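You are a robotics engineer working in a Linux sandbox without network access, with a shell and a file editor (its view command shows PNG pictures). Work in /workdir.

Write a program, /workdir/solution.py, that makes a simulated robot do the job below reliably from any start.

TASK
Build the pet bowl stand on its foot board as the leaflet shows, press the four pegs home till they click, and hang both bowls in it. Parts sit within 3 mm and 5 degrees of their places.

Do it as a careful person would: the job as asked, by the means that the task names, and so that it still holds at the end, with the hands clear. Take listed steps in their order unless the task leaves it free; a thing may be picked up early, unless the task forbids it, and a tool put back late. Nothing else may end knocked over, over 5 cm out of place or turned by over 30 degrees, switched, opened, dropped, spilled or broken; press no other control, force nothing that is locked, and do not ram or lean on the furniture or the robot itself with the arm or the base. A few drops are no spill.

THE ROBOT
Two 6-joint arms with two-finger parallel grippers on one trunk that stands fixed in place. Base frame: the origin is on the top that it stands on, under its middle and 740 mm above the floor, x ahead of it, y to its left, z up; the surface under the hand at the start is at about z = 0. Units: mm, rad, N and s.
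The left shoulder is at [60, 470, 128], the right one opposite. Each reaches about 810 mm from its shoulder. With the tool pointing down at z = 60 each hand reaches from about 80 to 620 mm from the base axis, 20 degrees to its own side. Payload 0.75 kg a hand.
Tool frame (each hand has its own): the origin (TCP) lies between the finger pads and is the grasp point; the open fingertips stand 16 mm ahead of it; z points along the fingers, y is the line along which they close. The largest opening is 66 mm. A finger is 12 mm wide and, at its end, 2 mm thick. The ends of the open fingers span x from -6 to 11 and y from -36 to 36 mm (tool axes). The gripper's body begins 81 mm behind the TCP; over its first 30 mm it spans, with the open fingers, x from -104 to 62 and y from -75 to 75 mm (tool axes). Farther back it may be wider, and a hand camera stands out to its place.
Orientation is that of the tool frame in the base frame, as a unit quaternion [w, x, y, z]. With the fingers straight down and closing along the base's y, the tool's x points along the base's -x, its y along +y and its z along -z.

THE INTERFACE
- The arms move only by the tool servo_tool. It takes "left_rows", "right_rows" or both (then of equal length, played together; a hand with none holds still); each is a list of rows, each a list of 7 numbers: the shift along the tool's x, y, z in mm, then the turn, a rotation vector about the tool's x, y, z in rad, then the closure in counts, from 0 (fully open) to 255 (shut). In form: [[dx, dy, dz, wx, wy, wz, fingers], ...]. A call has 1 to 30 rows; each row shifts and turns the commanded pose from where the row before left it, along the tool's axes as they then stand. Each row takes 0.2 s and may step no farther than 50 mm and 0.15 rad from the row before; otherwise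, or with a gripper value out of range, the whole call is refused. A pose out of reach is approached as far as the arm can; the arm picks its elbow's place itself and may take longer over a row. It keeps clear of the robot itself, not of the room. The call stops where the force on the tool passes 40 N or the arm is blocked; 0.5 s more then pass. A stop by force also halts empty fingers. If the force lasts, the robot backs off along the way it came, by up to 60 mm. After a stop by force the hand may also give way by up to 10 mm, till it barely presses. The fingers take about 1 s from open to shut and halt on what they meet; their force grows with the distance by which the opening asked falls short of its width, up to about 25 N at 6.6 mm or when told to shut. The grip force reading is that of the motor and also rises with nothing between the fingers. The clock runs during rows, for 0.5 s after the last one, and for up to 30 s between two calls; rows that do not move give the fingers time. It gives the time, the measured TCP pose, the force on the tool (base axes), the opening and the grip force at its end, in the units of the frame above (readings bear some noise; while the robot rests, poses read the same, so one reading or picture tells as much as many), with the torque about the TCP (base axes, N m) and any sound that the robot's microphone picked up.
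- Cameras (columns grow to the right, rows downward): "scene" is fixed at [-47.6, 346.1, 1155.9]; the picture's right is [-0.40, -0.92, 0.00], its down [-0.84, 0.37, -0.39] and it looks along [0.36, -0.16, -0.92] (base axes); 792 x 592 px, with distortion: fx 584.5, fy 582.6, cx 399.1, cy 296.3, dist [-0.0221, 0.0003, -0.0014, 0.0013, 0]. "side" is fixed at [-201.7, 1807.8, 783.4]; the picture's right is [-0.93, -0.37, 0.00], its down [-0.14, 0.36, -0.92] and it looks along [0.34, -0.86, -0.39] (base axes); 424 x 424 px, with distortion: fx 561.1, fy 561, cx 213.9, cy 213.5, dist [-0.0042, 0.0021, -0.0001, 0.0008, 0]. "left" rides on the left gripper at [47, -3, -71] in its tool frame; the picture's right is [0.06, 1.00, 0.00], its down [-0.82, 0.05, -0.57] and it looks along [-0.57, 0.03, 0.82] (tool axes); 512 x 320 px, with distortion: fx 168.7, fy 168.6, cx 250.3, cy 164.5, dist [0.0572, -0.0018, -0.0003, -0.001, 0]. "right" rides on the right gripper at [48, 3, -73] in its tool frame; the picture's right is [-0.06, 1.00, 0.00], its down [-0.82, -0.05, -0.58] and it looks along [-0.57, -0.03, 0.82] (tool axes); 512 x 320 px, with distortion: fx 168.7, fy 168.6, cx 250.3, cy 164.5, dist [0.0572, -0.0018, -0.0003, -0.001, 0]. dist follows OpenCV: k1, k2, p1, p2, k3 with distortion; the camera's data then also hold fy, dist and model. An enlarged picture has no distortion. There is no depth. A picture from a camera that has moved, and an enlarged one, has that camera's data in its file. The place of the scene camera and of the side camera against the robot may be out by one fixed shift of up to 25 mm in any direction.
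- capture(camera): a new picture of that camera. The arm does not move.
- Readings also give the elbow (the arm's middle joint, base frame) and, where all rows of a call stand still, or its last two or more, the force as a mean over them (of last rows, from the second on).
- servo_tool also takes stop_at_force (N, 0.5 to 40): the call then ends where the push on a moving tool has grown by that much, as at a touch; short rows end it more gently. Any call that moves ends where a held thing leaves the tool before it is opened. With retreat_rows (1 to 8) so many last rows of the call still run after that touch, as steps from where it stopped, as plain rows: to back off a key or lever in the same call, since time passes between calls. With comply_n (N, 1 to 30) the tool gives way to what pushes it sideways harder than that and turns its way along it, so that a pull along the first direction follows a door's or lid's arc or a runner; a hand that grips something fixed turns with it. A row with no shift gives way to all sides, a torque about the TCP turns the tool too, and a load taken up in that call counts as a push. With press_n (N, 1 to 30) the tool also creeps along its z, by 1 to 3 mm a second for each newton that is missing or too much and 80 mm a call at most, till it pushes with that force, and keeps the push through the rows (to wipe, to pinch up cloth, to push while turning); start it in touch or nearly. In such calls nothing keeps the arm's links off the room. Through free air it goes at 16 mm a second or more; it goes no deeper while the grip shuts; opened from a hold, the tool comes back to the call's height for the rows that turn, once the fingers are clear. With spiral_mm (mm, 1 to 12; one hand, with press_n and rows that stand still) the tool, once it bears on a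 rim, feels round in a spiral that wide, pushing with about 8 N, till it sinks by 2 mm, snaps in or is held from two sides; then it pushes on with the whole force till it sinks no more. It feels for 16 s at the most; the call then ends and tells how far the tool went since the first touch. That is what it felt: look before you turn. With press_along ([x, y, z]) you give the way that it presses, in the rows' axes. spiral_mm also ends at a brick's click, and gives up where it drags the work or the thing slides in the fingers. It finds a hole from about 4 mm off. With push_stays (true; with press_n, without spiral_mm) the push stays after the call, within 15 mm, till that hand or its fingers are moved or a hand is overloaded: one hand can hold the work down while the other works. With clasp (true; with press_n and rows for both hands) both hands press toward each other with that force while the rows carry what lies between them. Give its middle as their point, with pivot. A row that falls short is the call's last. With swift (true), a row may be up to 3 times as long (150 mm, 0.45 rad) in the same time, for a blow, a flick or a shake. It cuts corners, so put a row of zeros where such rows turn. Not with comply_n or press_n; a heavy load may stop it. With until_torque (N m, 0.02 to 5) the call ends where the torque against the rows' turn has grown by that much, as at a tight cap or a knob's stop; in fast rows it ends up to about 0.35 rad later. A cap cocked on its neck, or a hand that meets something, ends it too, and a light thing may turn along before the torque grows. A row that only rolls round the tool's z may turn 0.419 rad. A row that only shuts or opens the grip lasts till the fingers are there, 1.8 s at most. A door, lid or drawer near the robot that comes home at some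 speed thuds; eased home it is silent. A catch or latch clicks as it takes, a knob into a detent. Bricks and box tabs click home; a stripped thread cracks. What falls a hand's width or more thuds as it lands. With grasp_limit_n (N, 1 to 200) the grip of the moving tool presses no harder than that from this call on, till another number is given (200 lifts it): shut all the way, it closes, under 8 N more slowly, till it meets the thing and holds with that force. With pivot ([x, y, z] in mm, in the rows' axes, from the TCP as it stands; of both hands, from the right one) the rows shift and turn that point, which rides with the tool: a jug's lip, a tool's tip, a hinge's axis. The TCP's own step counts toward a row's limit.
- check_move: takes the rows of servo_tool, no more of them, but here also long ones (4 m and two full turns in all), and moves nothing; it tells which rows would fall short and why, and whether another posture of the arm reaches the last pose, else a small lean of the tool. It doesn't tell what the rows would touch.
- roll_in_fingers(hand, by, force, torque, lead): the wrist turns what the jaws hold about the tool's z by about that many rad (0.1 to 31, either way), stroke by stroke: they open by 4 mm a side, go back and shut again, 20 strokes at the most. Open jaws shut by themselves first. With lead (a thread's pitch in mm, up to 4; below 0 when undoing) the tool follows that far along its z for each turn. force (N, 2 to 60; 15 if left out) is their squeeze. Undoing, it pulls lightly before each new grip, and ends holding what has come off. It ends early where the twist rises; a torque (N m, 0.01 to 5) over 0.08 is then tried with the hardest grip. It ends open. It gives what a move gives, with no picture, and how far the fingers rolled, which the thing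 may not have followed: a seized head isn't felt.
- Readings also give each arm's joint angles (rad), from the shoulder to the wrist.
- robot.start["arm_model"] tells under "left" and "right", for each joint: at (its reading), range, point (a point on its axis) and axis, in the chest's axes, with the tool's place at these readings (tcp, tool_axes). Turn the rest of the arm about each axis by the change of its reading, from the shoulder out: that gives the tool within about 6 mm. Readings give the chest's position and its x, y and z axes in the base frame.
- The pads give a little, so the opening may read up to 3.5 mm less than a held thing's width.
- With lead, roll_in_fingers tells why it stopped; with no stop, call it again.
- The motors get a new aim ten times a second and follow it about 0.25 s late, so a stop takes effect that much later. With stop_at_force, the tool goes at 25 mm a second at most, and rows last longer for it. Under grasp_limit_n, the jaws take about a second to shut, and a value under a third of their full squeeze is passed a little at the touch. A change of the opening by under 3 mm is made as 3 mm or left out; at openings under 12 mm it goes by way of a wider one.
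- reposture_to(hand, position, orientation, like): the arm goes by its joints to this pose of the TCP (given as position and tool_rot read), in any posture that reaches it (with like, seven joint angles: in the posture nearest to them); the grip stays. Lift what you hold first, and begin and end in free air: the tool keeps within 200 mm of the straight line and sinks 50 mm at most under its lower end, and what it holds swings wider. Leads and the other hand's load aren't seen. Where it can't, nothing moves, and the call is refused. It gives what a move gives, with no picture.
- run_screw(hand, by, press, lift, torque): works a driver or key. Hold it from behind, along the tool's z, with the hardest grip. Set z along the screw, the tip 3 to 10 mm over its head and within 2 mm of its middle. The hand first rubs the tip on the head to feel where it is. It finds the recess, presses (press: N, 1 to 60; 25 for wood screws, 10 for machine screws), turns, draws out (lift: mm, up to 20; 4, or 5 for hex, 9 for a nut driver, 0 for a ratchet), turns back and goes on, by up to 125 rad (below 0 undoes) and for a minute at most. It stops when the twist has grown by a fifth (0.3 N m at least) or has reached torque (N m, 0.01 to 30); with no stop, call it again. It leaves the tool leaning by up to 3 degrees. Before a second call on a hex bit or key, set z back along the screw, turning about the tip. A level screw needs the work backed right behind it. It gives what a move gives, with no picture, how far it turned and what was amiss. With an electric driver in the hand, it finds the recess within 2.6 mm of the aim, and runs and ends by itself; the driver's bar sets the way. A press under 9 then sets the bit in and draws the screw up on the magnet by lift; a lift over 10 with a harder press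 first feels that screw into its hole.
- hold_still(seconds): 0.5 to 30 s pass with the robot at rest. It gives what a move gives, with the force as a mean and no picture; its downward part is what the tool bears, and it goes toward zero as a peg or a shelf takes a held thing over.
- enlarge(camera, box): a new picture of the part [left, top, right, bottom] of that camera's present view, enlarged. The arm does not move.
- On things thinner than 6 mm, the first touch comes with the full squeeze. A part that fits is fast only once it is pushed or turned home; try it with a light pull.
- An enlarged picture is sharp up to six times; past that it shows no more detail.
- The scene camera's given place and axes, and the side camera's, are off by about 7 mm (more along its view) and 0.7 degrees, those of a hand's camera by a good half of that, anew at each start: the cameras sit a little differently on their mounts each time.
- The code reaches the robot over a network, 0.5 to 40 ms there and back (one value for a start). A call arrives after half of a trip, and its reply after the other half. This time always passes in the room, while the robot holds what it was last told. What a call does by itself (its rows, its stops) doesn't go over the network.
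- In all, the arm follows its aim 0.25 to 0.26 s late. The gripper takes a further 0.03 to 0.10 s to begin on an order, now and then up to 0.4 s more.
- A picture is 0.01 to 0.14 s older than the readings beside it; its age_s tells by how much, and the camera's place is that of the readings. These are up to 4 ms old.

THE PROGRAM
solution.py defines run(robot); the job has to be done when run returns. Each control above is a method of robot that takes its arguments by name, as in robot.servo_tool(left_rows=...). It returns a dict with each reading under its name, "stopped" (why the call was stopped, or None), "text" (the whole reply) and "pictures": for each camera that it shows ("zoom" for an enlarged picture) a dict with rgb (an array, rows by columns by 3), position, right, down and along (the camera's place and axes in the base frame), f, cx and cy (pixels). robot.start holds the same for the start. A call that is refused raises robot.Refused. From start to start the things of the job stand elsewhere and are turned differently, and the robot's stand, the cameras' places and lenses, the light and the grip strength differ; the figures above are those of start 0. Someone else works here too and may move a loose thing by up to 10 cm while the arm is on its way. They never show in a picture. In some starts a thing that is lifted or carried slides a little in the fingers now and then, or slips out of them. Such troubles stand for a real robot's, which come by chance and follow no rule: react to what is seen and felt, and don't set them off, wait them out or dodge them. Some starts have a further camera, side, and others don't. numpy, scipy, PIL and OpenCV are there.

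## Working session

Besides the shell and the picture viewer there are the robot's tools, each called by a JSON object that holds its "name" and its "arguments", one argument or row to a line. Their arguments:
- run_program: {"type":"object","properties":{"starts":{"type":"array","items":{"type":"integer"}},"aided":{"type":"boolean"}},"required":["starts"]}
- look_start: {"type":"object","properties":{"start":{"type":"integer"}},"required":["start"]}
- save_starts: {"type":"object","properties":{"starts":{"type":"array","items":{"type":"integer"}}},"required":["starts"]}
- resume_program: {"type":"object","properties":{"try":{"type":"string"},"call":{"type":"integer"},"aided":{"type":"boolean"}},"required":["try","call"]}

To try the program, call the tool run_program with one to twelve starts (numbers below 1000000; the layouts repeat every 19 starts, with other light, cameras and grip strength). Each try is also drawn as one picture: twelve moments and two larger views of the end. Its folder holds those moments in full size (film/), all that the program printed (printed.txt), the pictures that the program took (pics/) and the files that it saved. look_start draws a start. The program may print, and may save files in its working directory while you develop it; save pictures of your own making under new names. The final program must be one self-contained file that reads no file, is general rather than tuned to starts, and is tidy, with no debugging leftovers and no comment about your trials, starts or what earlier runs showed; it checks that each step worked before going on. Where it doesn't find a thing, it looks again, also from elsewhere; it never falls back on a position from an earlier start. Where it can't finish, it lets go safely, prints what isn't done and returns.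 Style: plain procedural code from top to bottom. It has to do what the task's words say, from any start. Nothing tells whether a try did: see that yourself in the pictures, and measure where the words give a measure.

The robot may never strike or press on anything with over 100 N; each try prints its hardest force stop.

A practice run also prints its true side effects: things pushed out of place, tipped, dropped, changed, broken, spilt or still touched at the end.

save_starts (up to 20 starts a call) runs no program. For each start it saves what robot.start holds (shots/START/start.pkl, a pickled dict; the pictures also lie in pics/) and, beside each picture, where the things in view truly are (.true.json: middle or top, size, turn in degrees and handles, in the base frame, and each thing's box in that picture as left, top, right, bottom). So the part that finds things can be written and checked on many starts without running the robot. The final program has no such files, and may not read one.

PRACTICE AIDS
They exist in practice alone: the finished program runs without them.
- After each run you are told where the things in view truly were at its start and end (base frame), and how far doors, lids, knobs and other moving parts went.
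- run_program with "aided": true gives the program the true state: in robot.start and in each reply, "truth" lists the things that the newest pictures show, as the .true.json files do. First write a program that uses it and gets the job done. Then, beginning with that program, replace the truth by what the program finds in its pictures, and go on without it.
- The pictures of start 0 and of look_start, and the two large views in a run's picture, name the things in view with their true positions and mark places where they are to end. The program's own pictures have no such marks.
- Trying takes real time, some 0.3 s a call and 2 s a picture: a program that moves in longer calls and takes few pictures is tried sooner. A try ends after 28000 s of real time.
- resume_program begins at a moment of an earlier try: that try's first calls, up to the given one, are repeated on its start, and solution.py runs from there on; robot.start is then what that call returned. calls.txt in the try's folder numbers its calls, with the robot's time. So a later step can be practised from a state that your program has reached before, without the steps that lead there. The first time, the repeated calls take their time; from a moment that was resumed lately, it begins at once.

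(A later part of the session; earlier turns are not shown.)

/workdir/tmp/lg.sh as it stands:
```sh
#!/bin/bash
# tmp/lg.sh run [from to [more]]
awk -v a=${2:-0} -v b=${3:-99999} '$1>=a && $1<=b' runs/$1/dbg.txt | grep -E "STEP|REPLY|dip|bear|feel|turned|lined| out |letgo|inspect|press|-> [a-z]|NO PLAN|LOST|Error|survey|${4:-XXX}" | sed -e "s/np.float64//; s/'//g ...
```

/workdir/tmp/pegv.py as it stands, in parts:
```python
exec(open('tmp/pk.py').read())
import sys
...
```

View /workdir/tmp/o.png

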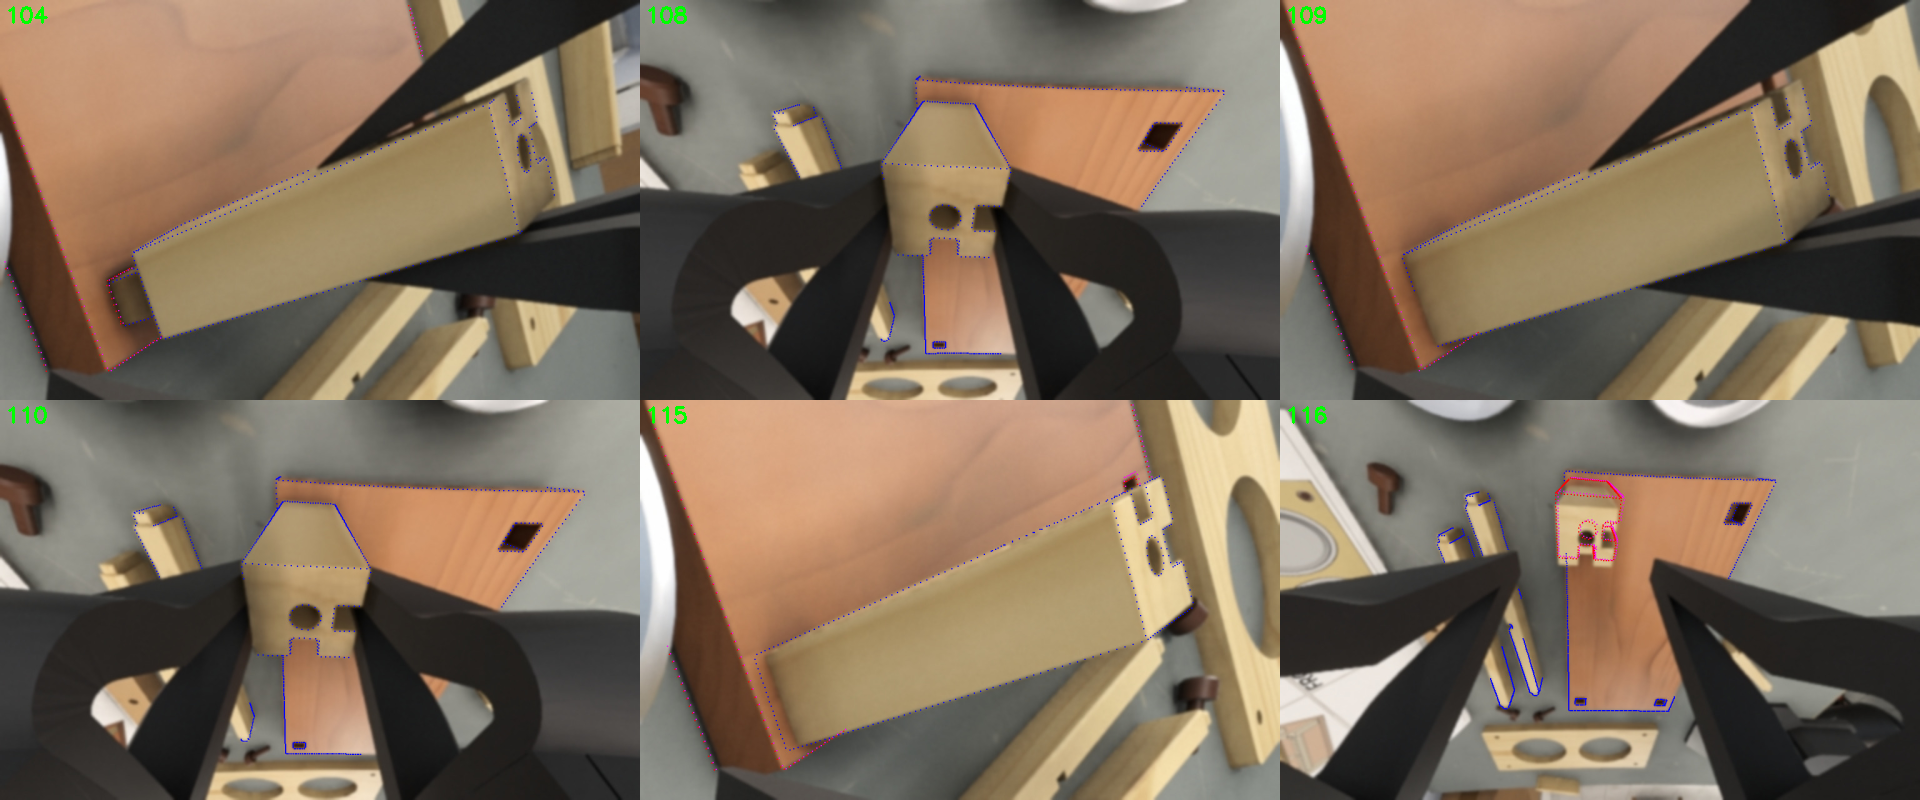

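```bash
cd /workdir; for x in "221 112 118" "226 117 123"; do set -- $x; awk -v a=$2 -v b=$3 '$1>=a && $1<=b' runs/037_start$1/dbg.txt | grep -E "obs.*(leg|board)" | sed 's/  */ /g' | cut -c1-120; done; grep -B9 -m1 "astray.*True" runs/037_start222/dbg.txt | grep -E "obs.*leg|inspect"| sed 's/  */ /g' | cut -c1-120; grep -B16 -m1 "astray.*True" runs/037_start222/dbg.txt | grep -E "obs.*leg"| sed 's/  */ /g' | cut -c1-120; for r in 209 211; do grep -B22 -m1 "astray.*True" runs/037_start$r/dbg.txt | grep -E "obs.*(top|bowl)|inspect|letgo"| sed 's/  */ /g' | cut -c1-150; done
cat > tmp/fv.py <<'E'
exec(open('tmp/pk.py').read())
import sys
ims=[]
for a in sys.argv[2:]:
    r,n=a.split(':'); im=cv2.imread('runs/%s_start%s/dbg/%03d.jpg'%(sys.argv[1],r,int(n))); im=cv2.resize(im,(640,400),interpolation=cv2.INTER_AREA); cv2.putText(im,a,(4,20),0,.7,(0,255,0),2); ims.append(im)
while len(ims)%3: ims.append(ims[0]*0)
cv2.imwrite('tmp/o.png',np.vstack([np.hstack(ims[i:i+3]) for i in range(0,len(ims),3)]))
E
```

```text
115 145 obs right board False 0.53 [ 0.1 -0.1 0. 0.1 -0.1 -0. ] prior [0.8 0.8 0.3 0.1 0.1 0.3]
115 145 obs right leg 3 True 0.71 [-0.7 0.1 -4. 1.5 -6.3 -0.2] prior [1.3 1.4 1.5 1.5 5. 2. ]
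116 145 obs left board True 0.87 [ 0.2 0.2 0. -0.1 0.2 0. ] prior [1.2 1.3 1. 0.3 0.2 0.3]
116 145 obs left leg 3 False 0.44 [ 0.2 0.8 -0.1 -0.4 -0.1 0.1] prior [0.8 0.6 0.6 0.4 0.5 0.8]
117 145 obs scene board True 1.00 [-0. -0.5 -0. 0. -0.1 0.2] prior [0.3 0.4 0.2 0.1 0.1 0.1]
117 145 obs scene leg 3 False 0.35 [-0. 0.4 0. -0.2 0.6 0.4] prior [0.7 0.3 0.4 0.3 0.4 0.8]
120 155 obs right board True 0.96 [ 0.4 0. 0.1 0. -0.1 -0.1] prior [0.7 0.7 0.3 0.1 0.1 0.2]
120 155 obs right leg 2 True 0.84 [ 0.5 0.1 2.5 0.6 -6.5 0.6] prior [1.1 1. 1.1 1.5 4.3 2. ]
121 155 obs left board True 0.96 [-0.2 0.5 -0.5 0. -0. 0. ] prior [1.1 1.2 1. 0.3 0.2 0.3]
121 155 obs left leg 2 False 0.51 [ 1.6 0.2 0.4 -0.3 1. -0.5] prior [0.8 0.4 0.7 0.4 0.5 0.8]
122 155 obs scene board True 0.87 [ 0. -0.1 -0. -0. -0.1 0.2] prior [0.3 0.3 0.3 0.1 0.1 0.1]
401 499 obs right leg 3 True 0.93 [ 0.4 -0.1 -0.1 -0. -0.7 -0.1] prior [1. 1. 0.9 0.4 0.4 0.8]
402 499 obs scene leg 3 True 1.00 [ 0.2 -0.1 -0. -0. 0. -0.3] prior [0.2 0.3 0.3 0.3 0.3 0.6]
402 499 inspect True [[1.2 -3.8 0.5]] [-0.1 0.2 0.5] sd [0.4 0.6 0.2 0.2 0.2 0.5]
400 499 obs left leg 3 True 0.98 [ 1.5 -5.5 -0.3 -0.1 0.5 1.1] prior [1.1 1.2 1.7 1.5 5. 2. ]
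401 499 obs right leg 3 True 0.93 [ 0.4 -0.1 -0.1 -0. -0.7 -0.1] prior [1. 1. 0.9 0.4 0.4 0.8]
402 499 obs scene leg 3 True 1.00 [ 0.2 -0.1 -0. -0. 0. -0.3] prior [0.2 0.3 0.3 0.3 0.3 0.6]
1182 1303 obs left bowl 2 True 0.93 [-0.1 -0. -0.2 -0.3 0.5 -0. ] prior [0.3 0.4 0.4 0.2 0.2 1.8]
1184 1304 obs left top True 1.00 [ 0.1 -0. 0. -0.1 0. 0.1] prior [0.2 0.3 0.4 0.2 0.1 0.1]
1184 1304 obs left bowl 2 True 0.97 [ 1. -0.4 -0.1 -0.2 0.4 -0. ] prior [0.8 0.8 0.3 0.2 0.2 1.8]
1185 1304 obs scene top True 1.00 [ 0. 0.2 0. -0. -0. 0.1] prior [0.1 0.1 0.2 0.1 0.1 0.1]
1185 1304 obs scene bowl 2 True 0.67 [ 0.3 -0.1 0.1 -0.1 0.1 -0. ] prior [0.3 0.3 0.2 0.2 0.2 1.8]
1187 1306 obs left top True 1.00 [ 0.1 -0.1 0.1 -0.1 -0. 0.1] prior [0.2 0.3 0.4 0.2 0.1 0.1]
1187 1306 obs left bowl 2 True 1.00 [ 1. -1. -0. -0. 0.1 -0. ] prior [0.8 0.8 0.2 0.2 0.2 1.8]
1188 1306 obs scene top True 1.00 [ 0. 0.1 0. -0. -0. 0.1] prior [0.1 0.1 0.2 0.1 0.1 0.1]
1188 1306 obs scene bowl 2 True 0.73 [ 0.1 0.2 0. -0.1 0. 0. ] prior [0.2 0.3 0.2 0.2 0.2 1.8]
1192 1311 obs right top True 1.00 [ 0.1 -1. 0.8 -0.1 0.1 0. ] prior [1.1 1.2 0.4 0.1 0.1 0.4]
1192 1311 obs right bowl 2 False 0.64 [ 0.8 -0.4 -1.9 0.2 0.7 -0. ] prior [2.1 2.2 4. 3. 3.6 1.8]
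1193 1311 obs left top True 1.00 [ 0.3 0.8 0. -0. -0.1 -0.1] prior [1. 1.1 0.9 0.3 0.3 0.3]
1193 1311 obs left bowl 2 True 0.91 [-0.2 -1.2 -3.5 1.1 2.2 -0. ] prior [2.1 2.1 4. 3. 3.6 1.8]
1194 1311 obs scene top True 0.95 [-0.1 0.1 0. -0. -0. 0.1] prior [0.4 0.5 0.2 0.1 0.1 0.2]
1194 1311 obs scene bowl 2 True 0.81 [ 0.3 0.6 -0.2 -0.4 0.1 0. ] prior [0.4 0.4 0.5 0.7 0.6 1.8]
1194 1311 inspect True [[-1.2 -0.5 -4.2] [-1.1 -0.5 -1.0] [-1.1 -0.5 0.9] [-1.1 -0.5 -2.3]] [ 0.7 2.5 -0. ] sd [0.7 0.7 0.5 0.4 0.5 1.8]
758 816 obs right top True 0.99 [ 0.5 0.1 -0. -0.3 -0.8 0.1] prior [0.3 0.3 0.4 0.2 0.1 0.1]
759 816 obs left top True 0.94 [-0. 0.1 -0.6 0.2 -0.3 -0. ] prior [0.1 0.1 0.1 0.1 0.1 0.1]
762 820 letgo [[-0.1 0.1 4.8] [-0.1 0.1 4.2] [-0.1 0.2 2.1] [-0.1 0.2 1.5]] [-0.2 0.5 0. ] F [-1.3, 4.1, 3.6]
766 824 obs right top True 0.99 [-0.5 0.3 0.2 0.1 -0.9 0. ] prior [2.1 2.1 2.9 2. 1. 0.7]
767 824 obs left top True 0.96 [ 0.8 -0.6 -0.4 -0.5 -0.2 -0. ] prior [0.9 1. 0.9 0.3 0.3 0.3]
768 824 obs scene top True 0.78 [ 0.4 0. 1.7 -0.6 -0.1 -0. ] prior [0.3 0.3 0.4 0.2 0.1 0.1]
768 824 inspect True [[0.5 0.3 4.1] [0.5 0.3 2.5] [0.4 0.3 6.3] [0.4 0.3 4.7]] [-0.7 -0.4 0. ] sd [0.3 0.2 0.3 0.2 0.1 0.1]
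```

```bash
cd /workdir; python3 tmp/fv.py 037 221:115 226:120 222:400 209:1192 209:1193 211:766 211:767 211:768 222:401; tmp/lg.sh 037_start222 360 402 | cut -c1-130 | tail -14
```

```text
371 460 lined 0.0 tilt 1 [[2.2 1.1 20.1]] [ 0. -0.7 -0.2]
372 461 dip 7.8 [[2.3 0.6 16.8]] [ 0.3 -0.5 -0.2] F [-7.6, -7.2, 3.6]
373 462 dip 4.5 [[2.4 0.3 16.8]] [ 0.3 -0.5 -0.2] F [-5.3, -4.7, 2.7]
375 462 out [1] 0 [[2.2 0.4 17.3]] [ 0.2 -0.3 -0. ]
376 462 REPLY servo_tool [the right tool went since the first touch: [-2.1, 7.6, -8.7], stopped in row 2 (right hand): it sank and
377 481 feel 5 6 None 18.2 s [[11.7 1.4 8.5]] [ 1. -1. -0.5] F [-11.1, -9.4, 0.2]
384 485 out [0] 0 [[-0.4 -0.6 11.3]] [ 0.7 4.9 -0.1]
387 488 out [0] 0 [[0.0 -1.6 10.3]] [ 0.7 4. -0.1]
390 490 out [0] 0 [[0.4 -1.8 7.7]] [1. 2.8 0. ]
393 493 out [0] 0 [[0.8 -2.7 2.8]] [ 1. 1.8 -0. ]
396 494 out [0] 0 [[1.7 -4.5 1.0]] [0.7 0.8 0.2]
396 494 letgo [[1.7 -4.5 1.0]] [0.7 0.8 0.2] F [2.5, 3.5, 2.9]
402 499 inspect True [[1.2 -3.8 0.5]] [-0.1 0.2 0.5] sd [0.4 0.6 0.2 0.2 0.2 0.5]
```

View /workdir/tmp/o.png

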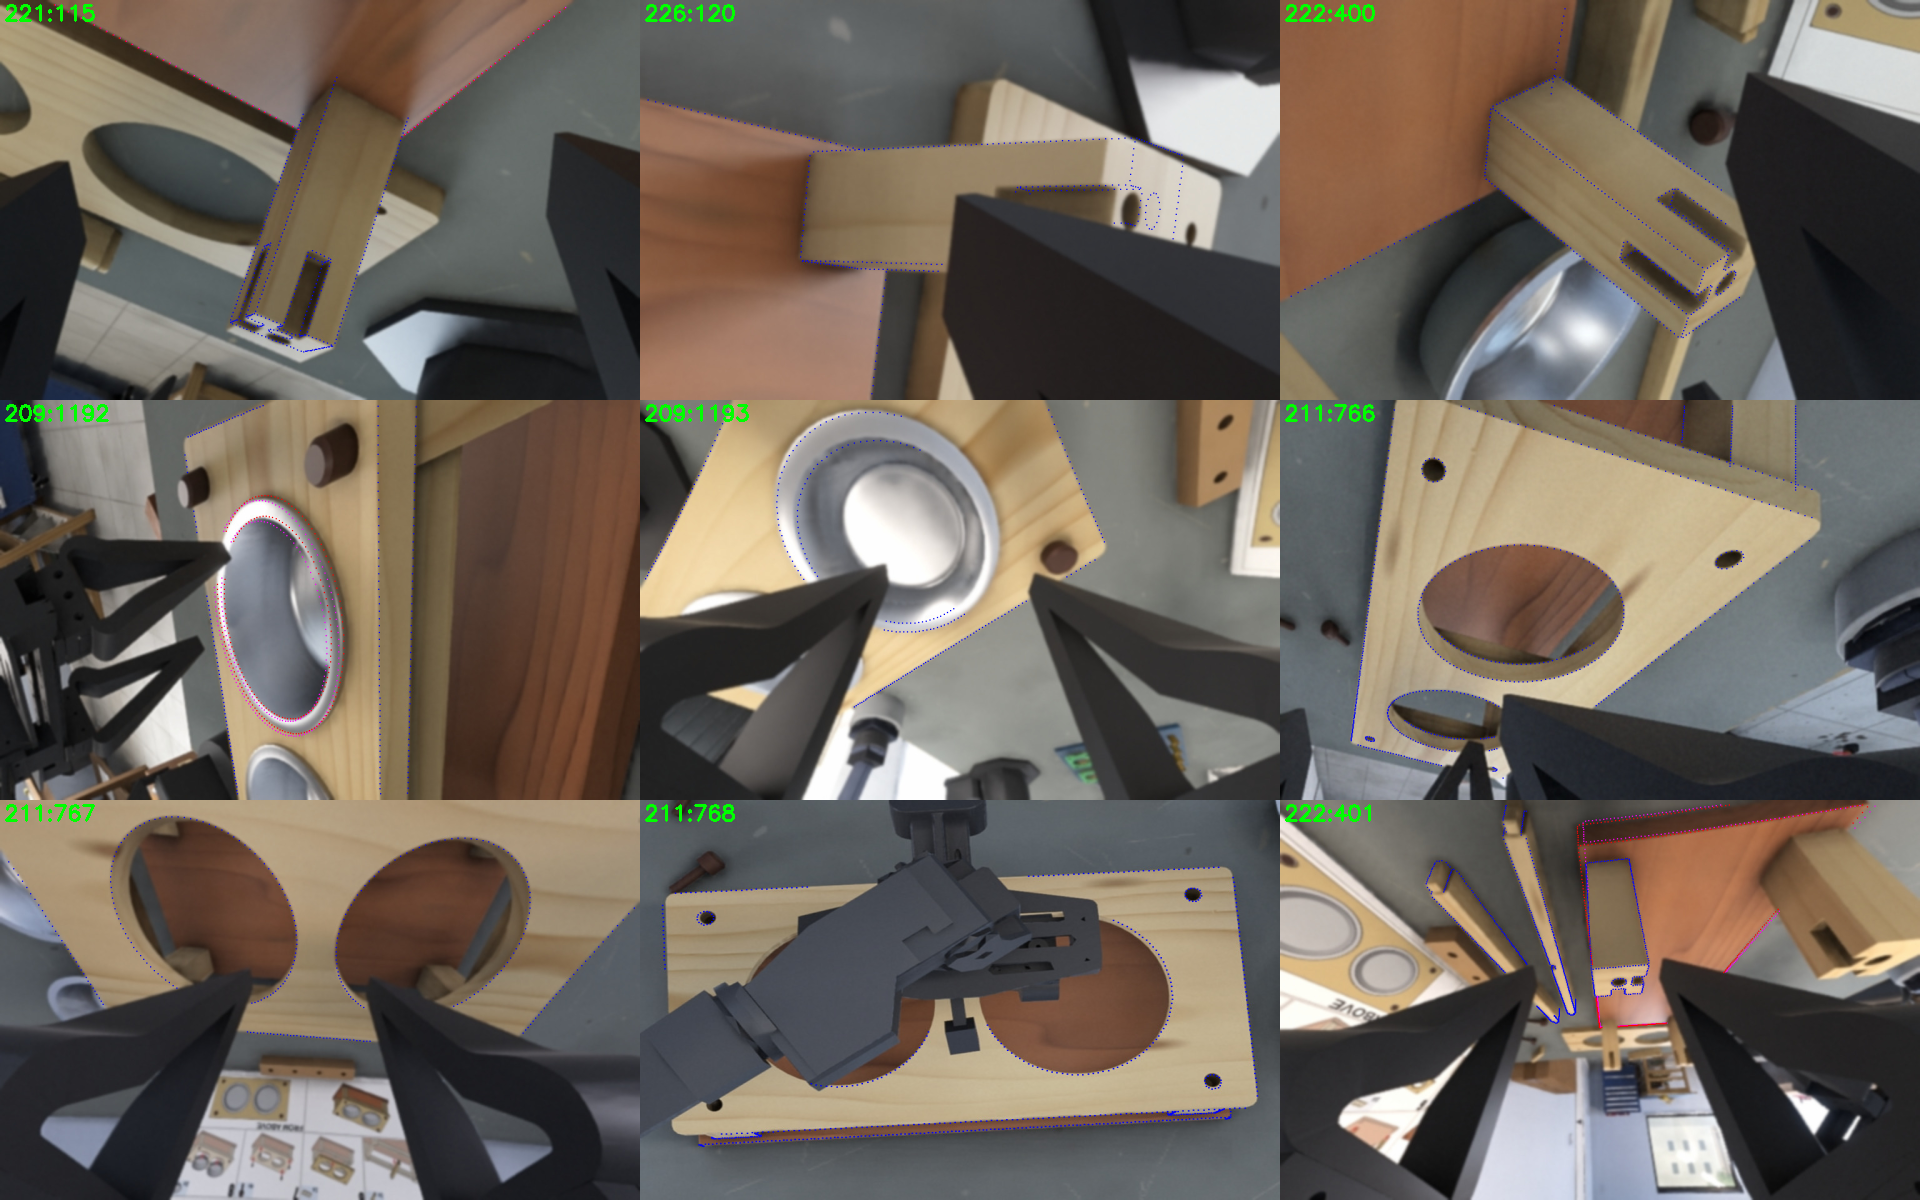

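```bash
cd /workdir && wc -l src/*.py && cat src/d_loc.py
```

```text
   157 src/a_kin.py
    70 src/b_solid.py
   133 src/c_fit.py
   211 src/d_loc.py
   103 src/e_parts.py
   151 src/f_find.py
   207 src/g_belief.py
   249 src/h_move.py
   198 src/i_map.py
   326 src/j_plan.py
   600 src/k_skill.py
    95 src/l_run.py
    12 src/tools.py
    75 src/x_dev.py
  2587 total


def ramp(x, lo, hi):
    return ((x - lo) / (hi - lo)).clip(0, 1)


def chroma(rgb):
    x = np.log(rgb + 6.0)
    return np.stack([x[..., 0] - x[..., 1], x[..., 1] - x[..., 2]], -1)


def bench_colour(view):
    """The chroma of the bare bench in a picture that shows much of it."""
    grid = np.stack(np.meshgrid(np.arange(120, 600, 10.), np.arange(-450, 650, 10.), [0.]), -1).reshape(-1, 3)
    seen = apply(inv(view['T']), grid)
    uv = pixels(view, seen)
    rgb = sample(view['rgb'], uv[in_picture(view, uv) & (seen[:, 2] > 50)])
    c, light = chroma(rgb), rgb.mean(1)
    plain = (c[:, 0] < np.percentile(c[:, 0], 40)) & (light > 0.6 * np.median(light))
    return np.median(c[plain], 0)


def material_map(view, material):
    """How much each pixel looks like the material, 0 to 1."""
    if material not in view:
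        if 'chroma' not in view:
            view['chroma'] = chroma(view['rgb']) - view['grey']
        a, b, light = view['chroma'][..., 0], view['chroma'][..., 1], view['rgb'].mean(2)
        glare = ramp(light, 190, 240)
        if material == 'pine':
            m = ramp(0.5 * a + b + 0.09 * glare, 0.10, 0.22) * ramp(a - 0.45 * b, 0.21, 0.13)
        elif material == 'board':
            m = ramp(a - 0.3 * b + 0.05 * glare, 0.14, 0.24) * ramp(b - 0.35 * a, -0.02, 0.06)
        elif material == 'beech':
            m = ramp(a + 0.06 * glare, 0.13, 0.20) * ramp(b + 0.06 * glare, 0.12, 0.20) * ramp(a - 0.5 * b + 0.03 * glare, 0.03, 0.09)
        elif material == 'peg':
            a, b = (cv2.GaussianBlur(c, (0, 0), 1.2) for c in (a, b))
            m = np.maximum(ramp(a, 0.14, 0.30) * ramp(a - 1.2 * b, 0.02, 0.12) * ramp(light, 150, 120), ramp(a - 0.6 * b, 0.10, 0.17) * ramp(light, 70, 50))
        elif material == 'finger':
            ratio = np.log((view['rgb'] + 12) / (view['open'] + 12))
            m = ramp(np.abs(ratio - np.median(ratio[:len(ratio) // 3], (0, 1))).max(2), 0.05, 0.18)
        else:
            m = ramp(b + 0.3 * np.abs(a), 0.0, -0.04) * ramp(light, 60, 90)
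        view[material] = m.astype(np.float32)
    return view[material]


def outline_field(view, material):
    """For each of twelve outward directions, the distance to the material's nearest such outline."""
    key = material + ' outline'
    if key not in view:
        m = cv2.GaussianBlur(material_map(view, material), (0, 0), 1.0)
        gx, gy = cv2.Sobel(m, cv2.CV_32F, 1, 0), cv2.Sobel(m, cv2.CV_32F, 0, 1)
        solid = (m > 0.5).astype(np.uint8)
        rim = (solid > cv2.erode(solid, np.ones((3, 3), np.uint8))) & (np.hypot(gx, gy) > 0.4)
        v, u = np.nonzero(rim)
        angle = np.arctan2(-gy[v, u], -gx[v, u])
        field = np.empty((12,) + m.shape, np.uint8)
        for k in range(12):
            near = np.abs(wrap(angle - k * np.pi / 6)) < 0.42
            img = np.ones(m.shape, np.uint8)
            img[v[near], u[near]] = 0
            field[k] = 2 * cv2.distanceTransform(img, cv2.DIST_L2, 3).clip(0, 127)
        view[key] = field
    return view[key]


def edges_in_view(view, shape, T, walls=None, fine=True):
    """The edge points of a shape that a picture shows, with their pixels and outward normals there.

    A fine fit leaves out a lower edge where the upper one, which shows better, runs close beside it, and blunt inner edges."""
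    eye = view['T'][:3, 3]
    P, D, N, outline, level, rounding = visible_edges(shape, apply(inv(T), eye), T[2, :3])
    C = inv(view['T']) @ T
    seen = apply(C, P)
    uv = pixels(view, seen)
    along = pixels(view, apply(C, P + 0.1 * D)) - uv
    length = np.linalg.norm(along, axis=1) + 1e-9
    normal = along[:, ::-1] * [1, -1] / length[:, None]
    normal *= np.where(((pixels(view, apply(C, P + 0.1 * N)) - uv) * normal).sum(1) < 0, -1, 1)[:, None]
    keep = in_picture(view, uv, 3) & (seen[:, 2] > 25)
    if fine and shape['material'] == 'peg':
        keep &= outline & stands_clear(view, apply(T, P)) & ~(hidden(shape, P + 0.8 * N, apply(inv(T), eye), True) & (P[:, 2] < 10))
    elif fine:
        lower, upper = np.flatnonzero(keep & (level < 0)), np.flatnonzero(keep & (level > 0) & ~outline)
        apart = uv[lower, None] - uv[upper]
        near = np.maximum(7, 3 * view['f'][0] / seen[lower, 2:])
        beside = (np.abs((apart * normal[lower, None]).sum(2)) < near) & (np.abs(D[lower] @ D[upper].T) > 0.9)
        beside &= np.linalg.norm(apart, axis=2) < 1.5 * near + 1.5 * np.abs(P[lower] @ T[2, :3] - (P[upper] @ T[2, :3])[:, None]).T * view['f'][0] / seen[lower, 2:]
        keep[lower[beside.any(1)]], outline[upper[beside.any(0)]] = False, True
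        keep &= outline | (rounding < 0.7)
    keep[keep] = ~screened(walls, apply(T, P[keep] + 0.4 * N[keep]), eye)
    return P[keep], N[keep], outline[keep], uv[keep], normal[keep], length[keep] * 10, level[keep]


def stands_clear(view, pts):
    """Which points have nothing behind them that looks like their own material."""
    eye = view['T'][:3, 3]
    return ~screened(view.get('backdrop'), eye + 4 * (pts - eye), eye)


def outline_points(view, shape, T, walls=None):
    """Some points of a shape's outline: in its frame, their pixels, their outward directions (of twelve) and weights."""
    P, N, outline, uv, normal, *_ = edges_in_view(view, shape, T, walls, False)
    outline[outline] = ~hidden(shape, P[outline] + 1.2 * N[outline], apply(inv(T), view['T'][:3, 3]), True)
    outline[outline] = stands_clear(view, apply(T, P[outline] + 1.2 * N[outline]))
    pick = np.flatnonzero(outline)[np.linspace(0, outline.sum() - 1, min(outline.sum(), 80)).astype(int)]
    bins = np.round(np.arctan2(normal[pick, 1], normal[pick, 0]) * 6 / np.pi).astype(int) % 12
    weight = np.bincount(bins, minlength=12)[bins] ** -0.45
    return P[pick], uv[pick], bins, weight / max(weight.sum(), 1e-9)


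def outline_match(view, shape, T):
    """How well a shape's outline lies on its material's, 0 to 1."""
    _, uv, bins, weight = outline_points(view, shape, T)
    u, v = (uv + 0.5).astype(int).T
    return 1 / (1 + (outline_field(view, shape['material'])[bins, v, u] / 4.0) ** 2) @ weight


def search(view, shape, T, cov, walls=None, count=900):
    """Coarse pose: of many drawn from the prior, the one whose outline best matches the material's."""
    field, rng = outline_field(view, shape['material']), np.random.default_rng(0)
    root, C = np.linalg.cholesky(cov + 1e-12 * np.eye(6)), inv(view['T']) @ T
    mean, scatter, best = np.zeros(6), np.eye(6) * 1.3, 0.0
    for turn in range(6 if count > 400 else 4):
        P, _, bins, weight = outline_points(view, shape, T @ twist(root @ mean), walls)
        if len(P) < 8:
            break
        z = mean + rng.standard_normal((count * (2 if turn == 0 else 1), 6)) @ np.linalg.cholesky(scatter).T
        z[0] = mean
        x = z @ root.T
        moved = P @ (C[:3, :3] @ Rotation.from_rotvec(x[:, 3:]).as_matrix()).transpose(0, 2, 1)
        uv = pixels(view, moved + apply(C, x[:, :3])[:, None])
        reach = max(1.5, 0.3 * np.median(np.linalg.norm(uv - uv[0], axis=2)))
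        inside = in_picture(view, uv)
        at = np.where(inside[..., None], uv + 0.5, 0).astype(int)
        score = np.where(inside, 1 / (1 + (field[bins, at[..., 1], at[..., 0]] / (2 * reach)) ** 2), 0.3) @ weight
        order = np.argsort(0.002 * (z ** 2).sum(1) - score)[:25]
        mean, best = z[order[0]], score[order[0]]
        scatter = (z[order] - mean).T @ (z[order] - mean) / 25 + 1e-5 * np.eye(6)
    return T @ twist(root @ mean), best


def find_edges(view, material, uv, normal, outline, level, reach):
    """Offsets (px) along the normals, and weights, of the three likeliest edges within reach of each point."""
    s = np.arange(-reach.max() - 2.5, reach.max() + 2.51, 0.5)
    at = uv[:, None] + s[None, :, None] * normal[:, None]
    side = normal[:, None, ::-1] * [1, -1]
    rgb = sum(sample(view['rgb'], at + k * side) for k in (-1.2, 0, 1.2)) / 3
    g = np.linalg.norm(rgb[:, 2:] - rgb[:, :-2], axis=2) * 100 / (rgb[:, 1:-1].mean(2) + 30)
    left, mid, right = g[:, 3:-5], g[:, 4:-4], g[:, 5:-3]
    own = sample(material_map(view, material), at)
    inner, outer = own[:, :-10], own[:, 10:]
    if material == 'peg':
        light = np.log(rgb[..., 1] + 10)
        sides = np.maximum(ramp(light[:, 10:] - light[:, :-10], 0.08, 0.4), 0.7 * (inner - outer))
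    else:
        sides = np.where(outline[:, None], inner * (1 - 0.5 * outer), 0.5 * inner * outer)
        sides = np.where(level[:, None] > 0, np.maximum(sides, 0.8 * np.maximum(inner, outer * ~outline[:, None])), sides)
    strength = sides * mid / (mid + 10) * ((mid >= left) & (mid > right) & (mid > 1.5) & (np.abs(s[5:-5]) <= reach[:, None]))
    offset = s[5:-5] + 0.25 * (left - right) / np.minimum(left - 2 * mid + right, -1e-6)
    top = np.argsort(-strength, 1)[:, :3]
    return np.take_along_axis(offset, top, 1), np.take_along_axis(strength, top, 1)


def unsureness(P, N, cov):
    """How far each edge point may be off, across its edge."""
    across = np.c_[N, np.cross(P, N)]
    return np.sqrt(((across @ cov) * across).sum(1))


def refine(view, shape, T, prior, cov, walls=None, slack=(1.5, 1.5)):
    """Fine pose from a picture's edges: the pose, its covariance and the share of outline found.

    At first an edge is sought as far off as the prior allows, within the bounds of the slack."""
    info, post, share = np.linalg.inv(cov + 1e-12 * np.eye(6)), cov, 0.0
    for fade, least in ((1, 0), (0.6, 0), (0.35, 0), (0, 0.3), (0, 0.25)):
        P, N, outline, uv, normal, scale, level = edges_in_view(view, shape, T, walls)
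        if not len(P):
            return T, cov, 0.0
        C = inv(view['T']) @ T
        px, play = view['f'][0] / apply(C, P)[:, 2], least + fade * np.clip(1.2 * unsureness(P, N, cov), *slack)
        tol = np.maximum(play * px, 0.4 + 0.6 * play)
        reach = np.minimum(2.5 * np.maximum(tol, np.median(tol)) + 1, 30).astype(int)
        offset, strength = find_edges(view, shape['material'], uv, normal, outline, level, reach)
        J = np.column_stack([((pixels(view, apply(C, P + 0.01 * e)) - uv) * normal).sum(1) * 100 for e in np.eye(3)])
        J = np.c_[J, np.cross(P, J)]
        noise = np.hypot(0.3, 0.2 * px) * np.sqrt(np.maximum(1, 3 / scale)) * np.where((level < 0) & (apply(T, P)[:, 2] < 5), 2.5, 1)
        due = outline * np.where(stands_clear(view, apply(T, P + N)), 1, 0.3)
        away, x, rows = untwist(inv(prior) @ T), np.zeros(6), np.arange(len(J))
        for _ in range(4):
            miss = offset - (J @ x)[:, None]
            vote = strength / (1 + (miss / tol[:, None]) ** 2) ** 2
            pick = vote.argmax(1)
            w = vote[rows, pick] / noise ** 2
            post = np.linalg.inv(J.T @ (J * w[:, None]) + info)
            x = post @ (J.T @ (w * offset[rows, pick]) - info @ away)
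        T = T @ twist(x)
        good = ((np.abs(miss) < 2 * tol[:, None]) & (strength > 0.12)).any(1)
        share = good @ due / max(due.sum(), 10)
    return T, post, share


def fit_shape(view, shape, T, cov, walls, unsure):
    """The better of two fits: one from a coarse search, where the pose is unsure, and one from the pose as it stands."""
    fits = []
    if unsure > 1.6:
        fits.append(refine(view, shape, search(view, shape, T, cov, walls, 900 if unsure > 6 else 300)[0], T, cov, walls))
    if not fits or (unsure < 6 and fits[0][2] < 0.8):
        fits.append(refine(view, shape, T, T, cov, walls, (min(1.5, 1.2 * unsure), 4.0)))
    return max(fits, key=lambda fit: fit[2])
```

```bash
cd /workdir && cat src/g_belief.py
```

```text
# ---------------------------------------------------------------- where everything is: one Kalman filter over a tree of frames

state = {}
things = {}
arms = {}
WOBBLE, JITTER = doubt(0.7, 0.2), doubt(0.1, 0.03)


def hang(name, parent, T, cov, **more):
    """Enters a frame afresh, with its pose relative to its parent (None is the room)."""
    if name not in things:
        n = len(state['cov'])
        state['cov'] = np.pad(state['cov'], (0, 6))
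        things[name] = dict(at=slice(n, n + 6), gain=np.eye(6))
    things[name].update(parent=parent, T=T, **more)
    at = things[name]['at']
    state['cov'][at], state['cov'][:, at] = 0, 0
    state['cov'][at, at] = cov


def loosen(name, cov):
    at = things[name]['at']
    state['cov'][at, at] += cov


def locate(name):
    return np.eye(4) if name is None else locate(things[name]['parent']) @ things[name]['T']


def sensitivity(name):
    """How the filter's errors move a frame, in its own axes."""
    if name is None:
        return np.zeros((6, len(state['cov'])))
    thing = things[name]
    J = adjoint(inv(thing['T'])) @ sensitivity(thing['parent'])
    J[:, thing['at']] += thing['gain']
    return J


def relative(name, frame):
    """The pose of one frame in another, its sensitivity and its covariance."""
    T = inv(locate(frame)) @ locate(name)
    H = sensitivity(name) - adjoint(inv(T)) @ sensitivity(frame)
    return T, H, H @ state['cov'] @ H.T


def rehang(name, parent, cov):
    """Lets a frame ride with another parent from now on, keeping what is known of it."""
    T, H, _ = relative(name, parent)
    P, at = state['cov'], things[name]['at']
    P[at] = H @ P
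    P[:, at] = P @ H.T
    things[name].update(parent=parent, T=T)
    loosen(name, cov)


def correct(H, info, pull):
    """The filter's update for a measurement given by its information matrix and vector."""
    P = state['cov']
    K = P @ H.T @ np.linalg.inv(np.eye(6) + info @ H @ P @ H.T)
    P = P - K @ info @ H @ P
    state['cov'], change = (P + P.T) / 2, K @ pull
    for thing in things.values():
        thing['T'] = thing['T'] @ twist(thing['gain'] @ change[thing['at']])
    for hand, arm in arms.items():
        arm['offsets'] = arm['offsets'] + change[things[hand + ' arm']['at']]


def expect(name, frame, T, cov):
    """Tells the filter about where a frame must be in another."""
    now, H, _ = relative(name, frame)
    info = np.linalg.inv(cov)
    correct(H, info, info @ untwist(inv(now) @ T))


def note_joints(hand, q):
    """Takes in a joint reading. What the arm's model misses changes as the arm travels."""
    arm, node, tool = arms[hand], things[hand + ' arm'], things[hand]
    T = fk(hand, q + arm['offsets'])
    far, angle = gap(T, node['T'])
    keep = np.exp(-far / 400 - angle / 80)
    arm['q'], node['T'] = q, T
    node['gain'] = np.kron(np.eye(2), T[:3, :3].T) @ jacobian(hand, q + arm['offsets'])
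    tool['T'] = twist(keep * untwist(tool['T']))
    state['cov'][tool['at']] *= keep
    state['cov'][:, tool['at']] *= keep
    loosen(hand, (1 - keep ** 2) * WOBBLE + min(1.0, far + 3 * angle) * JITTER)


def parts(*kinds):
    return [name for name, thing in things.items() if 'kind' in thing and (not kinds or thing['kind'] in kinds)]


def kind_of(name):
    return things[name]['kind']


def held(hand):
    return next((name for name in parts() if things[name]['parent'] == hand), None)


def joints(hand):
    return arms[hand]['q'] + arms[hand]['offsets']


def part_bodies(name, T=None):
    T = locate(name) if T is None else T
    return [(s, T @ U) for s, U in HULLS[kind_of(name)]]


def arm_bodies(hand, q=None, width=None, load=None):
    """The solids of an arm and of its load, given as (part, pose in the tool's frame)."""
    base = things[hand + ' base']['T']
    upper, fore, _, tool = (base @ T for T in link_frames(hand, joints(hand) if q is None else q))
    tool = tool @ things[hand]['T']
    bodies = [(UPPER_ARM, upper), (FOREARM, fore)] + hand_bodies(tool, arms[hand]['width'] if width is None else width)
    return (part_bodies(load[0], tool @ load[1]) if load else []) + bodies


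def room_bodies(skip=()):
    """Everything but the arms and the parts named."""
    fixed = [(s, things[hand + ' base']['T'] @ pose(SHOULDER[hand]) @ U) for hand in SIDE for s, U in PEDESTAL]
    loose = [body for name in parts() if name not in skip and not things[name]['lost'] for body in part_bodies(name)]
    return [(s, np.eye(4)) for s in [BENCH_TOP, NEXT_BENCH] + MAST] + fixed + state['fixtures'] + loose


# ---------------------------------------------------------------- looking

def take_picture(camera, points=None, most=6.0, least=1.0):
    """A picture, enlarged so far that it just shows the points."""
    robot, lens, frame = state['robot'], state['lens'][camera], camera + ' camera'
    size, zoom = np.array(lens['rgb'].shape[1::-1]), 1.0
    if points is not None:
        uv = project(dict(lens, T=locate(frame)), points).clip(0, size)
        zoom = np.clip((size / (np.ptp(uv, axis=0) + 6)).min(), least, most)
    if zoom > 1.15:
        corner = ((uv.min(0) + uv.max(0) - size / zoom) / 2).clip(0, size - size / zoom)
        picture = robot.enlarge(camera=camera, box=[int(v) for v in np.r_[corner, corner + size / zoom]])['pictures']['zoom']
    else:
        picture = robot.capture(camera=camera)['pictures'][camera]
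    return dict(as_view(picture), T=locate(frame), frame=frame, grey=lens['grey'])


def screens(view, name):
    """The walls that may stand between a picture's camera and a part."""
    walls = [walls_of(room_bodies([name])[1:], -0.3)]
    for hand in SIDE:
        own, bodies = view['frame'] == hand + ' camera', arm_bodies(hand)
        margin = 0.7 if own else 0.7 + 2 * np.sqrt(np.diag(relative(hand, view['frame'])[2])[:3].max())
        walls.append(walls_of(bodies[:-1] if own else bodies, min(margin, 6)))
    walls, reach = np.concatenate(walls), np.linalg.norm(SHAPES[kind_of(name)]['half']) + 25
    h = heights(walls, [view['T'][:3, 3], locate(name)[:3, 3]])
    return walls[~((h[..., 0] > 0) & (h[..., 1] > reach)).any(1) & (h[..., 0].max(1) > 0)]


def observe(view, name, shape=None, least=0.6):
    """Matches a part's edges in a picture and corrects the filter: True or False, None if it hardly shows.

    A picture tells little of a peg's distance, or of how far along a rail the hand that took the picture holds it."""
    view['T'], T = locate(view['frame']), locate(name)
    shape, walls = (shape, None) if shape else (SHAPES[kind_of(name)], screens(view, name))
    alike = [other for other in parts() if other != name and not things[other]['lost'] and SHAPES[kind_of(other)]['material'] == shape['material']]
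    holes = [(hole, locate(top)) for top in parts('top') for hole in PEG_HOLES if shape['material'] == 'peg']
    view['backdrop'] = walls_of(holes + [body for other in alike for body in part_bodies(other)])
    P, N, outline, _, _, scale, _ = edges_in_view(view, shape, T, walls)
    if outline.sum() < 12 or scale[outline].sum() < 25:
        return None
    _, H, cov = relative(name, view['frame'])
    prior = 2 * cov + doubt(0.4, 0.2)
    U, post, share = fit_shape(view, shape, T, prior, walls, np.sqrt(np.mean(unsureness(P, N, prior) ** 2)))
    shift = untwist(inv(T) @ U)
    if share < least or shift @ np.linalg.solve(prior, shift) > 30:
        return False
    info = np.linalg.inv(post) - np.linalg.inv(prior)
    extent, eye = np.square(shape['half']), apply(inv(T), view['T'][:3, 3])
    endwise = 'rail' in name and view['frame'] == f"{things[name]['parent']} camera"
    depth = np.r_[4 * EX if endwise else eye * shape.get('scale', 0), 0, 0, 0]
    soften = np.linalg.inv(np.eye(6) + info @ (doubt(0.15, np.degrees(0.3 / np.sqrt(extent.sum() - extent))) + np.outer(depth, depth)))
    correct(H, soften @ info, soften @ np.linalg.solve(post, shift))
    return True


def recheck(view, name, slack, shape=None):
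    """Observes a part; if it is not where it was thought to be, searches for it within a slack."""
    seen = observe(view, name, shape)
    if seen is False:
        before = state['cov'].copy()
        loosen(name, slack)
        seen = observe(view, name, shape, 0.7)
        if not seen:
            state['cov'] = before
    return seen


def nearby(camera, count=4):
    """The parts that look largest from a camera."""
    view = dict(state['lens'][camera], T=locate(camera + ' camera'))
    seen = {name: apply(inv(view['T']), locate(name)[:3, 3]) for name in parts() if not things[name]['lost']}
    size = {name: max(SHAPES[kind_of(name)]['half']) / np.linalg.norm(p) for name, p in seen.items()
            if p[2] > 30 and in_picture(view, pixels(view, p), -40)}
    return sorted(size, key=size.get, reverse=True)[:count]


def corners_of(name, grow=0.0):
    return apply(locate(name), (np.array(list(np.ndindex(2, 2, 2))) * 2 - 1) * np.add(SHAPES[kind_of(name)]['half'], grow))
```

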